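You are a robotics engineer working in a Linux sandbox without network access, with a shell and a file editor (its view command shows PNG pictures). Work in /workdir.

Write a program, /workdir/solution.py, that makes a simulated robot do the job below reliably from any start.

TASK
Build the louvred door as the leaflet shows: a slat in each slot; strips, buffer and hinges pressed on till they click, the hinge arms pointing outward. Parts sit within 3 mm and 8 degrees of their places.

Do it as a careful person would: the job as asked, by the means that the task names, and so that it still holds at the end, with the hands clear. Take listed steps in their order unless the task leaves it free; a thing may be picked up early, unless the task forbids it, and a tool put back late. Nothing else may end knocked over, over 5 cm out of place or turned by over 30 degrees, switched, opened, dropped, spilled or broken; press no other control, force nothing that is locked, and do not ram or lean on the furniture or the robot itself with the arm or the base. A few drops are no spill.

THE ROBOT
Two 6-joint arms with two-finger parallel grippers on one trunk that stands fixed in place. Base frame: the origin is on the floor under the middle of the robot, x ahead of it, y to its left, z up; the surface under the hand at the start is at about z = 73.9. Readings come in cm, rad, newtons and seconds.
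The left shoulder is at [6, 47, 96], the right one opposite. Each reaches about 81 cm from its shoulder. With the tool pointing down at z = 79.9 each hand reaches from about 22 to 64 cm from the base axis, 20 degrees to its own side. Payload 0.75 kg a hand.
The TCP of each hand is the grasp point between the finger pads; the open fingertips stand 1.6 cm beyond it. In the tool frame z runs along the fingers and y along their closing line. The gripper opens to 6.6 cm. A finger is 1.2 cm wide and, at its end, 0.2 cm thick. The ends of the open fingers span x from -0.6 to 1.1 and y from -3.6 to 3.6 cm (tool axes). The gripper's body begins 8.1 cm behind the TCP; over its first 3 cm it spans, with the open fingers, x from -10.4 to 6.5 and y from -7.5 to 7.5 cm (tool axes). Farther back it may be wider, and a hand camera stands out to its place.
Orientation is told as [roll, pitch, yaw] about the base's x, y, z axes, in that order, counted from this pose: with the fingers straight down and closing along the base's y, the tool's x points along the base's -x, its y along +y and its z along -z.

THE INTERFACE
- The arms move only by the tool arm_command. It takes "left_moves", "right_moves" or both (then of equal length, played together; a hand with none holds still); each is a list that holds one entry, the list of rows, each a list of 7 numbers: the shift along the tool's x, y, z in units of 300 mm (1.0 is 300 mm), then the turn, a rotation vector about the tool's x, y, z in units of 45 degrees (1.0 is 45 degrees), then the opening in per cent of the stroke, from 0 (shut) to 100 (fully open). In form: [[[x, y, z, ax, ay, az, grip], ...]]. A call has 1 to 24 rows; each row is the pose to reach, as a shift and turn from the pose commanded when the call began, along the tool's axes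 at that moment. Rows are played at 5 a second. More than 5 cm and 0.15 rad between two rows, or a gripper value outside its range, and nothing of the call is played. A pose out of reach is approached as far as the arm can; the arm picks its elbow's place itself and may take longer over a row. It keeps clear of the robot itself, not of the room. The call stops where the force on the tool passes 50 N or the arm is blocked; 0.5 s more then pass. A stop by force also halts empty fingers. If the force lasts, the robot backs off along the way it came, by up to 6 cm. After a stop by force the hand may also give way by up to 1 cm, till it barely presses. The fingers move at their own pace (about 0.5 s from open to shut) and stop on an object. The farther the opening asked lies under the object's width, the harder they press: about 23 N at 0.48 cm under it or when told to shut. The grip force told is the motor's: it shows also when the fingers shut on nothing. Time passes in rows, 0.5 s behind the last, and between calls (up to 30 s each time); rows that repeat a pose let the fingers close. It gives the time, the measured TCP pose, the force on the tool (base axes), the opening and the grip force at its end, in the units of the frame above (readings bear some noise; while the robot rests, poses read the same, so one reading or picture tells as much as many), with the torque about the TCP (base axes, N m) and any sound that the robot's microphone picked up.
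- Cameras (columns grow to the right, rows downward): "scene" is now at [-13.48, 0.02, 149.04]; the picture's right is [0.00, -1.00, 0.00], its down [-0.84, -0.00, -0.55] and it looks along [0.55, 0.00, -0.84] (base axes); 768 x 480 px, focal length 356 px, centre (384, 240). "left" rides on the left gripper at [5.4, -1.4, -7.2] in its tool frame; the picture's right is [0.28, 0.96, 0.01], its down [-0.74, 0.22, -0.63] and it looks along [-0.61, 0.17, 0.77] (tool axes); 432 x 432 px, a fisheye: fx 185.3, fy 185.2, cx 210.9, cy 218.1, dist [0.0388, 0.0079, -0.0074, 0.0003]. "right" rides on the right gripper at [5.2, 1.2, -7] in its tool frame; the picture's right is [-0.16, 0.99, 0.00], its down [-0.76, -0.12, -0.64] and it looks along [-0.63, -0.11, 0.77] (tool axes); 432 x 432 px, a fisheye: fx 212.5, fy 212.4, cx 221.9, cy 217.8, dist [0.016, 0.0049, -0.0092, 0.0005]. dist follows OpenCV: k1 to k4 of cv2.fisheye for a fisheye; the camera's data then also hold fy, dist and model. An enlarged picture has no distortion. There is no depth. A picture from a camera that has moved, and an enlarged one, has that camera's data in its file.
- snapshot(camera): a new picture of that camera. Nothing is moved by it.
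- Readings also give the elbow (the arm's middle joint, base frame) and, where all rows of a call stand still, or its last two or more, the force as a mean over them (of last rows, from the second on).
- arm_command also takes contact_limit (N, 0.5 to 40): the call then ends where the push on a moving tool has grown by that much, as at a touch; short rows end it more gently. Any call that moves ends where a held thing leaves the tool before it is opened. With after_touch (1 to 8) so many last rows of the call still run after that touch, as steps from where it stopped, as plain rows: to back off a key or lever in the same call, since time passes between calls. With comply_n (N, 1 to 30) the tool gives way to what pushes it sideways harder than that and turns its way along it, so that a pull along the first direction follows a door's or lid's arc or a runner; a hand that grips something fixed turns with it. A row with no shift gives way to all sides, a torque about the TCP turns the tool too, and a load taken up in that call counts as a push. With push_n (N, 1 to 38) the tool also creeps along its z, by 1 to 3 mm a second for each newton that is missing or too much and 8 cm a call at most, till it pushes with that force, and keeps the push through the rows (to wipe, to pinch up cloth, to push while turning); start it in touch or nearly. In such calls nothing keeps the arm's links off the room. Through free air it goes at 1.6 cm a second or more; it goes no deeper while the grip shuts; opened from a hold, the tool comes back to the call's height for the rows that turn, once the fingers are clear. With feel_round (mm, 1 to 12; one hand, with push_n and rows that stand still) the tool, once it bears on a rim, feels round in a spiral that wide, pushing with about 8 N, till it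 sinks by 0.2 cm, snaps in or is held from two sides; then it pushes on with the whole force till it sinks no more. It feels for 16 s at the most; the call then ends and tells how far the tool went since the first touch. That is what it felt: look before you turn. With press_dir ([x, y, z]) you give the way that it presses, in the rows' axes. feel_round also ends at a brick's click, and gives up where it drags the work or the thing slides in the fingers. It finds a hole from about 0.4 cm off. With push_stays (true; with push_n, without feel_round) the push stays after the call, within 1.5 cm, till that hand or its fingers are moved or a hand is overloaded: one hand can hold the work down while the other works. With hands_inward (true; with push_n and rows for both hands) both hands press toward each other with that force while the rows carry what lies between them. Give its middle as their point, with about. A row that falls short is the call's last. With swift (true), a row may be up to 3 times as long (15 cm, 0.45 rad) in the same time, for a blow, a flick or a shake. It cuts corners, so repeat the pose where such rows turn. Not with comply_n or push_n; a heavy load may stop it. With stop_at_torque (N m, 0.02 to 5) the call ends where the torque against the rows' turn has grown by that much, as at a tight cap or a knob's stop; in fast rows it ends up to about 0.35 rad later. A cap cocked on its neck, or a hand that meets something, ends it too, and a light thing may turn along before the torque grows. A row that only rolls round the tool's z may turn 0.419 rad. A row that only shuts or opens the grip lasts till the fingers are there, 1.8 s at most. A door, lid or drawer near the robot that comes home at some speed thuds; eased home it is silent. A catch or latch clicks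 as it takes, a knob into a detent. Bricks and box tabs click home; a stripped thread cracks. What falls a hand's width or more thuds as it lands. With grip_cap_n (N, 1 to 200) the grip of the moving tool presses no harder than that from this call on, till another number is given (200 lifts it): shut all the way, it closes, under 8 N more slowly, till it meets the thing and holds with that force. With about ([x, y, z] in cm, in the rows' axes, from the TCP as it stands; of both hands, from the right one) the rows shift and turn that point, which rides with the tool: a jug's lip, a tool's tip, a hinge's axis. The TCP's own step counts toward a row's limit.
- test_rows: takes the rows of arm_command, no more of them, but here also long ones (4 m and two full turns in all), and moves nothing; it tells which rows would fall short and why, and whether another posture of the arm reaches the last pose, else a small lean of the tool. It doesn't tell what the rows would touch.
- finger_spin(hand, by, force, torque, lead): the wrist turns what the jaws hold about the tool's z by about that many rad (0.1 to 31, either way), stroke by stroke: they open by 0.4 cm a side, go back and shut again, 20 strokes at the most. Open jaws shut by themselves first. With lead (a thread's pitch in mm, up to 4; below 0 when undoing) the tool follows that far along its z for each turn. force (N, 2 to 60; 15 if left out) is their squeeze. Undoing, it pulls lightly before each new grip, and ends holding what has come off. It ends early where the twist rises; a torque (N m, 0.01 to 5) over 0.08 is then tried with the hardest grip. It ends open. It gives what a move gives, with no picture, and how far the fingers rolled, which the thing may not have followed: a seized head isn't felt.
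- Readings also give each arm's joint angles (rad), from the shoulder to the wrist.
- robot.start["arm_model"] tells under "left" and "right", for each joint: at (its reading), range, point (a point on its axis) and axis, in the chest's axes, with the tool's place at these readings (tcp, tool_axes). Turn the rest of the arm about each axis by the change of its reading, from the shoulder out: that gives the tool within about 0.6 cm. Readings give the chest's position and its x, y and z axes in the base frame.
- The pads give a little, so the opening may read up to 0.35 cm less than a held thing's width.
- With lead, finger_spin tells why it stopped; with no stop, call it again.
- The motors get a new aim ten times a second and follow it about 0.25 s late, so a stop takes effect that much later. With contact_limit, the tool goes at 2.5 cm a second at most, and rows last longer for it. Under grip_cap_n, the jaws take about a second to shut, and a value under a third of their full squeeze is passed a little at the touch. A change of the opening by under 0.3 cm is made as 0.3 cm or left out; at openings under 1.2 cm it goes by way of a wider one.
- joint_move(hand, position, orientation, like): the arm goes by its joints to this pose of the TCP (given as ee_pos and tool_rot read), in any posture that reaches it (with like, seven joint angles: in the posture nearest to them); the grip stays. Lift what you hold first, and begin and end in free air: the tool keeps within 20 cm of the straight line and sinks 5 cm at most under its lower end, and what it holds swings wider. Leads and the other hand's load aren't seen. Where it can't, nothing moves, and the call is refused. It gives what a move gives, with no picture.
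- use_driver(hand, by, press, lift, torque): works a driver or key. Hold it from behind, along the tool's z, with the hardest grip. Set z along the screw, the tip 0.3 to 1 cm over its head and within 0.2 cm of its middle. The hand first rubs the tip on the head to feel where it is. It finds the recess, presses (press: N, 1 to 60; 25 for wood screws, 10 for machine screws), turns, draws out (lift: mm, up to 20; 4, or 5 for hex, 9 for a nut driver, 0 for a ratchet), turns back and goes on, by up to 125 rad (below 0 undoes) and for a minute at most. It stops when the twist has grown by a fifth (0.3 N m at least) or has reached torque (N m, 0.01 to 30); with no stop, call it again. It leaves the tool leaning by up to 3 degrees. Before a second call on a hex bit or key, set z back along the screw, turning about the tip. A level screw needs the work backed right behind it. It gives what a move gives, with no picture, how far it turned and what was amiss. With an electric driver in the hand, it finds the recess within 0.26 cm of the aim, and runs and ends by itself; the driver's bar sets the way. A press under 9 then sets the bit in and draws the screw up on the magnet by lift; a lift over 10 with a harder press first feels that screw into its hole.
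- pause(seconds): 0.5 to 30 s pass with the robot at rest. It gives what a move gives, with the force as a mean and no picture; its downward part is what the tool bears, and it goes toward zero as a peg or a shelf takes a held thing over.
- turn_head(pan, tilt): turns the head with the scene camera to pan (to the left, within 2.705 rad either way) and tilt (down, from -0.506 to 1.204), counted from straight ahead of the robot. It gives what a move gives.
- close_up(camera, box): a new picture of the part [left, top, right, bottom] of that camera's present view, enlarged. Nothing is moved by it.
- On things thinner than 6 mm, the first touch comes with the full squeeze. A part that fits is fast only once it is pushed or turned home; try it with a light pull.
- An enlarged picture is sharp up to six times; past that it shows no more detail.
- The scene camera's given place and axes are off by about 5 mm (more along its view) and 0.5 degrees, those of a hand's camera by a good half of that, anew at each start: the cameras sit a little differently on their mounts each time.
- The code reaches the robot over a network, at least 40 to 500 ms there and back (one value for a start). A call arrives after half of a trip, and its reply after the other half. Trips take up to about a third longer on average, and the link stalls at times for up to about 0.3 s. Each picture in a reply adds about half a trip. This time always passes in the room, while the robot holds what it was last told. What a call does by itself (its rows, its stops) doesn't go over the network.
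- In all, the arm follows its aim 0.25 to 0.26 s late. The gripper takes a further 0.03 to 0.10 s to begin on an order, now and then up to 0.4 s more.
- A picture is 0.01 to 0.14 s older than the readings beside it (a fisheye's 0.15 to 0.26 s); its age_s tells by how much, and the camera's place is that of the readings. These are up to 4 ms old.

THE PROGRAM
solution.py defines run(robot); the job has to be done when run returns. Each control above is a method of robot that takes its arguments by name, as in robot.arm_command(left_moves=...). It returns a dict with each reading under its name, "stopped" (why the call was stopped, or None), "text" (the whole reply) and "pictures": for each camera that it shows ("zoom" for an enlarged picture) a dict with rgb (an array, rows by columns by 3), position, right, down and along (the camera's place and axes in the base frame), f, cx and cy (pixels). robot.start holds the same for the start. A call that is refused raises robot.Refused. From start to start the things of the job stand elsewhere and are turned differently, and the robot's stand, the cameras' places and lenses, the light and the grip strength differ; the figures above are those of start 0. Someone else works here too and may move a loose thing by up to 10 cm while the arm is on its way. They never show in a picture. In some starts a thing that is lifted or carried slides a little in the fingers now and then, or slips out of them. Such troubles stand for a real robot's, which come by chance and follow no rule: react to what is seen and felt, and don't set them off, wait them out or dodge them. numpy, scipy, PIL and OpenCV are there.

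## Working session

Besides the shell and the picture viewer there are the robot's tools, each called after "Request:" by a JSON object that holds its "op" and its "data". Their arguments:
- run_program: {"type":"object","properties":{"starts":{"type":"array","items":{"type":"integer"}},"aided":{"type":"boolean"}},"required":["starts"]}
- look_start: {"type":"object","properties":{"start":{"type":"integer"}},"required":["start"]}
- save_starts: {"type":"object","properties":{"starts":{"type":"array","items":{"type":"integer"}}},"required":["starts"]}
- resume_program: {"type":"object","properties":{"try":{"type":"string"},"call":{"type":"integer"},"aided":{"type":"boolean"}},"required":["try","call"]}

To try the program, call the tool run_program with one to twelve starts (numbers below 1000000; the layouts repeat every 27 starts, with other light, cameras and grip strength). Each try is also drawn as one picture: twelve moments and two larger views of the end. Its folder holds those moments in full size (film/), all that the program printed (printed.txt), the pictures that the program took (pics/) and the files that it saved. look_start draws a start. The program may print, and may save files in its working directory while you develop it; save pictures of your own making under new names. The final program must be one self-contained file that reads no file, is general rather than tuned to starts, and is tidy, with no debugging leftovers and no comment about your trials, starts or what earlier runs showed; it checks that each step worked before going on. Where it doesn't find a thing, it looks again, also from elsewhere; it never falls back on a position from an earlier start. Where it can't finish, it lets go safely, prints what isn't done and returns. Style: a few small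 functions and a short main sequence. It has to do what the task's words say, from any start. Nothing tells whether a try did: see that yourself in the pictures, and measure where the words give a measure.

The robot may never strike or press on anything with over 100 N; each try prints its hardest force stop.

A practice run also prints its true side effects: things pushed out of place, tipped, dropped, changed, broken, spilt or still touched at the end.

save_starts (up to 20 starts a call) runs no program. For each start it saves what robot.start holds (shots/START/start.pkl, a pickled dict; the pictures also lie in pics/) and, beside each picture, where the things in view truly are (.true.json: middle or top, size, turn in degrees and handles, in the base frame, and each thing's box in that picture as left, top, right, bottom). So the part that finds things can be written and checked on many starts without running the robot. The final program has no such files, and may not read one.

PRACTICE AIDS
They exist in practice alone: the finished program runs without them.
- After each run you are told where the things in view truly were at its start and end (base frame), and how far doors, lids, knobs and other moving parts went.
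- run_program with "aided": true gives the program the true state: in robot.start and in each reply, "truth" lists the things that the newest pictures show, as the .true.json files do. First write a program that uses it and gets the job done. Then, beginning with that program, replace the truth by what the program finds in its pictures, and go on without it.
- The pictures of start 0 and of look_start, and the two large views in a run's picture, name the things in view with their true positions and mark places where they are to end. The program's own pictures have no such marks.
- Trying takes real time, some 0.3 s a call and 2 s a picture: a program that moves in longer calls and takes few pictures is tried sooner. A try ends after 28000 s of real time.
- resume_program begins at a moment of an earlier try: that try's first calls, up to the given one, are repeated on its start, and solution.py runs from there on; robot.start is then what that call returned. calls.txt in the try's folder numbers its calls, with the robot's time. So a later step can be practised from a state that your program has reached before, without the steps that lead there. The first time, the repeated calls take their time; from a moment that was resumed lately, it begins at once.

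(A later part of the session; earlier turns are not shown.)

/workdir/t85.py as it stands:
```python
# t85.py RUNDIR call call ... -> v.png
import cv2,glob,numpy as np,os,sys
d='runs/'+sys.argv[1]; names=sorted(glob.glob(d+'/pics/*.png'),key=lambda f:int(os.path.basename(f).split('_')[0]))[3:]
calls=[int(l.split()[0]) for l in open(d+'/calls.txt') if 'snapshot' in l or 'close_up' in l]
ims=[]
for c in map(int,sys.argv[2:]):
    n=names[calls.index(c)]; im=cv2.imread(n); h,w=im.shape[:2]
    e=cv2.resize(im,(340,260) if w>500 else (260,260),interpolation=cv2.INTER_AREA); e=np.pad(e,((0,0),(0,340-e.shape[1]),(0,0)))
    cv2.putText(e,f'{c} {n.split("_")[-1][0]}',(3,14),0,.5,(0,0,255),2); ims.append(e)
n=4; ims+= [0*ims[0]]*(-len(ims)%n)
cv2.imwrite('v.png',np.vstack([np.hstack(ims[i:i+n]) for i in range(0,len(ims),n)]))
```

```bash
cd /workdir && cat src/h_skills.py
```

```text
# ---------------------------------------------------------------- handling

LYING_PLAY = np.array([0.3, 0.3, 0.15, 0.015, 0.015, 0.03])
HELD_PLAY = np.array([0.25, 0.04, 0.25, 0.025, 0.06, 0.015])
SLIP = np.array([2.0, 0.02, 0.8, 0.01, 0.5, 0.01])
SEAT_SLACK = 0.6
IN_GRIP_FORCE = 38
PUSH_POINTS = {"strip": [(0, y, 1.55) for y in (0, 6, -6, 0)], "hinge": [(0, 0.2, 2.88)] * 3, "buffer": [(0, 0, 1.2)] * 3}


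def look(cell, loose, arms, tag=""):
    """Measures a part, and maybe the frame, anew with these hands' cameras and the scene camera."""
    def slipped(poses, k):
        pinch = part.holder.hand @ pose(PINCH)
        poses = pinch @ scatter(k * SLIP, len(poses)) @ inv(pinch) @ poses
        return poses[clearance(part.shape, (inv(poses) @ pinch)[:, None, :3, 3]) < 0.3]

    def best_fit():
        return max(cell.fit(loose, views).refine(), cell.fit(loose, views).search().refine(), key=lambda fit: fit.score)

    part = next(iter(loose))
    views = [cell.hand_view(arm) for arm in arms] + [cell.zoom(part.skin)]
    if part.holder:
        slip = twist(pose(-PINCH) @ part.place @ part.grasp @ pose(PINCH)) * [1, 0.5, 1, 0.5, 1, 0.5]
        part.place = pose(PINCH) @ untwist(slip) @ pose(-PINCH) @ inv(part.grasp)
    fits = [(best_fit(), part.place)]
    if part.holder and fits[0][0].worst_match(0) < 0.6:
        keep(cell, "wide", views, loose)
        part.place = inv(part.holder.hand) @ breed(part.kind, views, slipped(np.array([part.pose] * 6000), 1), slipped)
        fits.append((best_fit(), part.place))
    fit, part.place = max(fits, key=lambda pair: pair[0].match(0))
    cell.accept(loose, fit)
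    show(fit, tag)
    log("look", tag, [round(float(f.match(0)), 2) for f, _ in fits], tally(fit), "like", min(c for c, _, _ in evidence(fit, LOOKS[part.name].paint)), *fit.x.reshape(-1, 6)[:len(loose)].round(2))
    keep(cell, tag + part.name, views, loose)
    for index, thing in enumerate(loose):
        colours = min([0.7] + [found[0] for found in evidence(fit, LOOKS[part.name].paint)]) if thing is not cell.frame else 0.35
        strict = thing is part and not part.holder and len(loose) > 1 and fit.match(index) < 0.7
        if fit.match(index) + 0.3 * colours < 0.65 or fit.worst_match(index) < (0.46 if strict else 0.27):
            keep(cell, "bad", views, loose)
            raise Failed(f"the {thing.name} is not where it should be")


def approach(arm, goal, way, distances, points=PINCH[None], within=0.25):
    """Nears a hand pose along one line, in steps that each make good the last one's error, till the points are in line."""
    for distance in distances:
        arm.slide(backed(goal, way * distance))
        if (arm.hand - goal)[:3, 3] @ way - distance > (1.3 if distance == distances[0] else 0.75):
            raise Failed(f"something is in the {arm.name} hand's way")
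    for _ in range(3):
        if size(np.cross(apply(arm.hand, points) - apply(goal, points), way)).max() > within:
            arm.slide(backed(goal, way * distances[-1]))
    log("   err", distance, twist(inv(backed(goal, way * distance)) @ arm.hand), arm.q[2])


def close_on(arm, part, width):
    arm.grip(0)
    log("closed", arm.width, width)
    if not width - 0.45 < arm.width < width + 0.6:
        raise Failed(f"the {part.kind.name} is not between the {arm.name} fingers")


def take_hold(cell, thing, pick):
    """Takes the open hand over a thing that lies somewhere, looks at it, and closes the fingers on it."""
    park(cell, cell.other(pick.arm))
    pick.arm.grip(pick.width + SPARE)
    travel(cell, pick.arm, backed(thing.pose @ pick.grasp @ pick.skew, 4 * Z))
    expected = thing.pose[:3, 3]
    look(cell, {thing: LYING_PLAY}, [pick.arm], "pick")
    if size(thing.pose[:3, 3] - expected) > 0.8:
        raise Failed(f"the {thing.name} has been moved")
    by_thin_edges = thing.name == "slat" and pick.width > 1
    approach(pick.arm, thing.pose @ pick.grasp @ pick.skew, Z, (2.6, 1.6, 0.5, -0.35 if by_thin_edges else 0))
    close_on(pick.arm, thing, pick.width)


def frame_moves(cell):
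    """Places close to its own to which the door frame can be drawn by an end rail, each with the hold for that."""
    def room(place):
        moved = backed(place @ inv(frame.pose), 0.6 * Z)[None]
        return min(cell.room(cell.arms[0], thing.bulk, moved @ thing.pose, door)[0] for thing in door)

    frame, moves = cell.frame, []
    door = [frame] + cell.held_by(frame)
    for end in (-1, 1):
        frame.kind = Kind("frame", 1, FRAME, cell.scale, [pose()], holds("x", 3.0, [(15 * end, 0, -0.5)], range(-45, 46, 15)))
        hold = choose_pick(cell, frame, dict.fromkeys(cell.arms, frame.kind.costs))
        for along, aside, _ in ring(0, 0, 0, 1, 8):
            step = shift(3 * along - 12 * end) @ turn(Z * 0.3 * aside) @ shift(12 * end)
            place, in_all = frame.pose @ step, twist(cell.drawn @ step)
            if size(in_all[:3]) > 4.1 or abs(in_all[5]) > 20 * DEG or hold.cost > AWKWARD_COST:
                continue
            if hold.arm.margin(place @ hold.grasp @ hold.skew) > 0.03 and room(place) > room(frame.pose) - 0.1:
                moves.append((place, hold))
    return moves


def make_room(cell, part, seat, cost):
    """Draws the door frame a little aside, if the part is then much easier to fetch and seat than at this cost."""
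    park(cell, *cell.arms)
    frame, first, moves, costs = cell.frame, cell.frame.place, frame_moves(cell), []
    for place, _ in moves:
        frame.place = place
        costs.append(choose_pick(cell, part, costs_to_go(cell, part, seat), 20).cost)
    frame.place = first
    log("make room", cost, np.round(costs))
    if min(costs, default=np.inf) < cost - AWKWARD_COST / 2:
        place, hold = moves[np.argmin(costs)]
        take_hold(cell, frame, hold)
        hold.arm.slide(place @ inv(frame.place) @ hold.arm.hand, free=False)
        frame.place, cell.drawn = place, cell.drawn @ inv(first) @ place
        hold.arm.grip(hold.width + SPARE)
        withdraw(cell, hold.arm)
        find_frame(cell, look_over(cell))


def pick_up(cell, part, seat):
    """Picks a part up in the way that leads best to its seat; it is put back unless it is seen to come, and alone."""
    pick = choose_pick(cell, part, costs_to_go(cell, part, seat))
    if pick.cost > AWKWARD_COST:
        make_room(cell, part, seat, pick.cost)
        pick = choose_pick(cell, part, costs_to_go(cell, part, seat))
    if not np.isfinite(pick.cost):
        raise Failed(f"no hand can get at the {part.kind.name}")
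    take_hold(cell, part, pick)
    part.taken(pick.arm, pick.grasp, pick.width)
    lying, loose = pick.arm.hand, {part: HELD_PLAY}
    if np.all(np.abs(inv(cell.frame.pose) @ lying)[:2, 3] < cell.frame.shape.skin.max(0)[:2]):
        loose[cell.frame] = FRAME_PLAY
    pick.arm.slide(backed(lying, 5 * Z))
    try:
        look(cell, loose, [pick.arm], "lifted")
    except Failed:
        approach(pick.arm, lying, Z, (2, 0.7, 0.1))
        let_go(cell, part)
        raise


def put_down(cell, part):
    """Lays a held part on a free spot of the bench, as low as it will lie."""
    arm, downs = part.holder, [down for down, _ in LOOKS[part.name].rests]
    rests = np.array([pose(R=Rotation.align_vectors(-Z, down)[0].as_matrix()) @ turn(Y * roll) @ symmetry
                      for down in downs for roll in np.linspace(-1.5, 1.5, 11) for symmetry in part.kind.symmetries])
    skins = np.r_[part.shape.skin, apply(inv(part.place), gripper_shape(part.width).skin)]
    rests[:, 2, 3] = cell.table + 0.15 - apply(rests, skins)[..., 2].min(1)
    falls = apply(rests, part.shape.skin)[..., 2].min(1)
    rests = rests[falls < falls.min() + 0.3]
    sites = np.array([shift(x, y * arm.side) @ turn(Z * yaw) for x, y, yaw in RANDOM.uniform((30, 0, -np.pi), (54, 50, np.pi), (100, 3))])
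    hands = (sites[:, None] @ rests @ inv(part.place)).reshape(-1, 4, 4)
    hands = RANDOM.permutation(hands[arm.margin(hands) > 0.25])[:1500]
    hands = hands[cell.hand_room(arm, hands) > 0]
    points = apply(hands @ part.place, part.shape.skin)
    nearest = np.min([gap(thing.bulk, part.bulk, inv(thing.pose) @ hands @ part.place) for thing in cell.things() if thing is not part], 0)
    costs = np.mean(10 * points[..., 2] + 15 * cell.overview.clutter(points), 1) - nearest.clip(None, 6)
    costs += 2 * hands[:, 2, 2] + 0.03 * np.abs(hands[:, 1, 3])
    goal = hands[cheapest(costs, f"there is no room to lay the {part.name} down")]
    park(cell, cell.other(arm))
    travel(cell, arm, backed(goal, 4 * Z))
    approach(arm, goal, Z, (2, 0.7, 0))
    let_go(cell, part)


def meeting_place(cell, part, grasp):
    """A pose of the part in free air at which both hands reach their grasps with ease, and the scene camera sees it."""
    def cost_of(i):
        hands = [places[[i]] @ inv(part.place), places[[i]] @ grasp @ shift(z=-3)]
        if min(cell.hand_room(giver, hands[0]), cell.room(giver, gripper_shape(3), hands[1])) < 4:
            return np.inf
        back = inv(cell.overview.eye)
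        return costs[i] + 5 * hidden(apply(back @ places[i], part.shape.skin), [(gripper_shape(3), back @ T[0]) for T in hands]).mean()

    giver, taker = part.holder, cell.other(part.holder)
    places = np.tile(np.eye(4), (6000, 1, 1))
    places[:, :3, :3] = Rotation.random(len(places), RANDOM).as_matrix()
    places[:, :3, 3] = RANDOM.uniform((33, -8, 90), (45, 8, 102), (len(places), 3))
    places = places @ inv(grasp)
    costs = cell.varied(np.zeros(len(places)))
    for arm, hands in ((giver, places @ inv(part.place)), (taker, places @ grasp), (taker, places @ grasp @ shift(z=-6))):
        margin = arm.margin(hands)
        costs += np.where(margin > 0.1, 1 / margin.clip(0.1), np.inf) + 2 * arm.side * hands[:, 1, 2]
        costs += 0.3 * np.abs(arm.ik(hands)[:, 3:] - [0, 1.3, arm.q[5]]).sum(1)
    best = np.argsort(costs)[:25]
    return places[best[cheapest([cost_of(i) for i in best], "there is no place for a hand-over")]]


def hand_over(cell, part, grasp, width):
    giver, taker = part.holder, cell.other(part.holder)
    park(cell, taker)
    travel(cell, giver, meeting_place(cell, part, grasp) @ inv(part.place))
    taker.grip(width + SPARE)
    travel(cell, taker, part.pose @ grasp @ shift(z=-5))
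    look(cell, {part: HELD_PLAY}, cell.arms, "meet")
    goal = part.pose @ grasp
    approach(taker, goal, -goal[:3, 2], (2, 0.4, 0))
    close_on(taker, part, width)
    part.taken(taker, grasp, width)
    giver.grip(giver.width + SPARE)
    clear = giver.hand @ shift(z=-5)
    giver.slide(clear)
    if size(giver.hand[:3, 3] - clear[:3, 3]) > 2.5:
        raise Failed(f"the {giver.name} hand has not come free")
    look(cell, {part: HELD_PLAY}, cell.arms, "taken")
    park(cell, giver)


def starting_over(cell):
    """After every third mishap with a part, it is picked up afresh."""
    return cell.mishaps % 3 == 0


def bring(cell, part, seat):
    """Picks the part up and changes the grip on it till a hand can seat it; returns the seat as it is turned then."""
    kind, distrust = part.kind, 4 * cell.mishaps if part.holder else 0
    if part.holder and starting_over(cell):
        put_down(cell, part)
    for _ in range(6):
        if not part.holder:
            pick_up(cell, part, seat)
        arm, held, to_go = part.holder, inv(part.place), costs_to_go(cell, part, seat)
        like = np.argmin(np.abs(kind.grasps - held).sum((2, 3)).min(0))
        direct = seat_costs(cell, arm, part, seat, kind.symmetries @ held, part.width) + kind.costs[like]
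        swaps = kind.swap_costs(held, part.width) + to_go[cell.other(arm)]
        log("bring", direct.min(), swaps.min(), distrust)
        if min(direct.min(), swaps.min()) >= fresh_start(to_go):
            put_down(cell, part)
        elif direct.min() + distrust < swaps.min():
            return seat @ kind.symmetries[np.argmin(direct)]
        else:
            symmetry, index = np.unravel_index(np.argmin(cell.varied(swaps)), swaps.shape)
            log("swap", gname(kind, index))
            hand_over(cell, part, kind.grasps[symmetry, index], kind.widths[index])
        distrust = -1
    raise Failed(f"no hand can seat the {kind.name}")


def post_witness(cell, arm, part):
    """Sets the other hand where its camera sees the part from the side, which this arm's own does not."""
    def merit(hand):
        back = inv(hand @ witness.mount)
        points = apply(back, part.skin)
        scene = [(shape, back @ T) for shape, T in cell.bodies(arm) + [(gripper_shape(STROKE), hand)]]
        seen = ~hidden(points, scene) & (unit(points)[:, 2] > 0.65)
        return np.mean(seen * (0.3 + np.abs(unit(points) @ (back @ arm.hand)[:3, 1])) / size(points))

    witness = cell.other(arm)
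    hands = [hand for distance in (16, 24) for hand in vantages(cell, witness, part.skin.mean(0) - 3 * Z, distance, 0.6, 1200)]
    if hands:
        log("witness", len(hands), 100 * max(map(merit, hands)))
        witness.grip(STROKE)
        travel(cell, witness, max(hands, key=merit))


def misfit(cell, part, seat, way, tag=""):
    """Measures by eye how far the part lies from its seat at most: along the way in, and across it."""
    look(cell, {part: HELD_PLAY if part.holder else LYING_PLAY, cell.frame: FRAME_PLAY}, cell.arms, tag)
    offsets = part.skin - apply(cell.frame.pose @ seat, part.shape.skin)
    log("   misfit", np.abs(offsets @ way).max(), size(np.cross(offsets, way)).max(), twist(inv(cell.frame.pose @ seat) @ part.pose))
    return np.abs(offsets @ way).max(), size(np.cross(offsets, way)).max()


def entries(cell, part, seat, way, mouth, depths):
    """Lines the held part up over the seat's mouth, leads it in till it meets something, and yields; and so again."""
    def goal(height=0.0):
        return backed(cell.frame.pose @ seat @ inv(part.place), way * height)

    arm = part.holder
    park(cell, cell.other(arm))
    travel(cell, arm, goal(mouth + 3))
    post_witness(cell, arm, part)
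    for _ in range(5):
        for heights in ([mouth + 1.7], [mouth + 1.1, mouth + 0.7]):
            approach(arm, goal(), way, heights, within=1)
            misfit(cell, part, seat, way, "hover")
        approach(arm, goal(), way, [mouth + 0.25], apply(part.place, part.shape.skin), 0.12)
        for depth in depths:
            arm.slide(goal(depth), free=False)
            log("   rel", depth, twist(inv(cell.frame.pose @ seat) @ part.pose), force(arm))
            if (arm.hand - goal(depth))[:3, 3] @ way > 0.5:
                break
        yield
        arm.slide(backed(arm.hand, way * 2.5))
    raise Failed(f"the {part.name} does not go in")


def let_go(cell, part):
    """Opens the fingers and draws them back."""
    arm = part.holder
    part.place, part.holder = part.pose, None
    widths = [part.width + spare for spare in (1.4, 1.1, 0.8, 0.6)]
    arm.grip(next((w for w in widths if cell.room(arm, gripper_shape(round(w, 1)), arm.hand[None], [part]) > 0.1), widths[-1]))
    withdraw(cell, arm)


def withdraw(cell, arm):
    """Moves the hand a little on the straight way that has most room."""
    back = -arm.hand[:3, 2]
    ways = unit(np.array([Z, back, Z + 0.99 * back] + [back + 0.7 * k * arm.hand[:3, 0] for k in (-1, 1)]))
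    hands = [np.array([backed(arm.hand, way * d) for d in (0.7, 1.5, 2.5, 4)]) for way in ways]
    merits = [cell.hand_room(arm, path).clip(None, 1.5).sum() - 9 * (arm.margin(path).min() < 0) for path in hands]
    arm.slide(hands[np.argmax(merits)][-1])


def slot_in(cell, part, seat):
    """Slides a slat down its slots."""
    seat = bring(cell, part, seat)
    way, mouth = (cell.frame.pose @ turn(Y * SLOT_LEAN))[:3, 2], 3.65 * cell.scale
    for _ in entries(cell, part, seat, way, mouth, mouth - np.array([0.3, 0.75, 1.2, 1.65])):
        height, aside = misfit(cell, part, seat, way, "in")
        if height < mouth - 1.1 and aside < 0.28:
            break
    arm, depths = part.holder, np.array([0.4, 0.7, 1.0, 1.3, 1.6])
    hands = np.array([backed(cell.frame.pose @ seat @ inv(part.place), way * depth) for depth in depths])
    free = cell.room(arm, gripper_shape(round(part.width + 0.8, 1)), hands) > 0.15
    log("   depth", depths[free])
    arm.slide(hands[np.argmax(free) if free.any() else -1], free=False)
    let_go(cell, part)
    confirm(cell, part, seat)


def push_home(cell, part, seat, point):
    """Presses on a seated part with shut fingers, as upright as an arm allows. The buffer's tip goes between them."""
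    def onto_point(hand):
        ends = apply(hand, FINGER_END)
        return backed(hand, apply(part.pose, np.array(point)) - ends[ends[:, 2] < ends[:, 2].min() + 0.15].mean(0))

    hands = np.array([onto_point(turn(Z * yaw * DEG) @ turn(Y * lean * DEG) @ TOOL_DOWN)
                      for yaw in range(0, 360, 20) for lean in range(-50, 51, 10)])
    costs = [press_costs(cell, arm, hands, 2, part) + 10 * hands[:, 2, 2] + 0.3 * size(arm.ik(hands) - arm.q) for arm in cell.arms]
    side, index = cheapest(costs, f"no hand can press the {part.name}")
    arm, hand = cell.arms[side], hands[index]
    log("push", arm.name, hand[:3, 2], np.min(costs))
    park(cell, cell.other(arm))
    arm.grip(2 if part.name == "buffer" else 0)
    travel(cell, arm, backed(hand, 2.5 * Z))
    post_witness(cell, arm, part)
    confirm(cell, part, seat)
    approach(arm, onto_point(hand), Z, (1.5, 0.7, 0.25), within=0.12)
    arm.grip(0)
    arm.slide(onto_point(hand), free=False)
    arm.press(apply(part.pose, np.array(point)), 42)
    arm.grip(2)
    withdraw(cell, arm)


def press_on(cell, part, seat):
    """Sets a strip, hinge or buffer on its seat and presses it in the grip."""
    seat = bring(cell, part, seat)
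    arm, mouth = part.holder, 1.1 * cell.scale
    for _ in entries(cell, part, seat, Z, mouth, [0.9, 0.5, 0.1]):
        if cell.robot.clicked or misfit(cell, part, seat, Z, "in")[0] < mouth - 0.35:
            break
    seated = part.pose
    arm.press(apply(arm.hand, PINCH) if part.name == "strip" else seated[:3, 3], IN_GRIP_FORCE)
    part.place = inv(arm.hand) @ seated
    let_go(cell, part)


def click_home(cell, part, seat):
    """Presses a seated part from above till it has clicked."""
    for point in PUSH_POINTS[part.name]:
        if not cell.robot.clicked:
            push_home(cell, part, seat, point)
    if not cell.robot.clicked:
        raise Failed(f"the {part.name} does not click home")


def confirm(cell, part, seat):
    """Checks by eye that a part that has been let go sits in its seat."""
    part.place = cell.frame.pose @ seat
    if max(misfit(cell, part, seat, Z, "seated")) > SEAT_SLACK:
        raise Failed(f"the {part.name} does not sit in its seat")


def has_landed(cell, part, seat):
    """Looks at the seat with both hands' cameras for a part that has left the fingers; tells whether it sits right."""
    if size((part.pose - cell.frame.pose @ seat)[:3, 3]) > 8 or starting_over(cell):
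        return False
    seated = Thing(part.name, part.shape, cell.frame.pose @ seat)
    with contextlib.suppress(Failed):
        for arm in cell.arms:
            post_witness(cell, arm, seated)
        off = max(misfit(cell, seated, seat, Z, "seated"))
        part.place = seated.place
        cell.parts.append(part)
        return off <= SEAT_SLACK
    return False


def retreat(cell):
    """Gets both hands clear and parks them, the empty one first if it has a free way."""
    for arm in sorted(cell.arms, key=lambda arm: len(cell.held_by(arm))):
        if arm.opening == 0 and not cell.held_by(arm):
            arm.grip(arm.width + SPARE)
        with contextlib.suppress(Failed):
            if cell.hand_room(arm, arm.hand[None]) < 3:
                withdraw(cell, arm)
            park(cell, arm)
    park(cell, *cell.arms)


def check_grips(cell):
    """A part that is no longer between its fingers becomes a lead for the search."""
    for part in cell.held_by(*cell.arms):
        part.holder.grip(0)
        if part.holder.width < 0.15:
            part.place, part.holder = part.pose, None
            cell.parts.remove(part)
            cell.leads.append(part)


def recover(cell, part, seat):
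    """After a mishap: gets the hands clear, looks the bench over anew, and tells whether the part is in its seat."""
    check_grips(cell)
    retreat(cell)
    check_grips(cell)
    survey(cell)
    if not part or part.holder:
        return False
    if has_landed(cell, part, seat):
        return True
    if part not in cell.parts and missing(cell, part.kind):
        hunt(cell, part.kind, part.pose)
    return False
```

```bash
cd /workdir && python t85.py 051_start435 1080 1084 1096 1105 1115 1126 1136 1147 1158 1169 1179 1191 1201 1212 1257 1264
```

```text
(no output)
```

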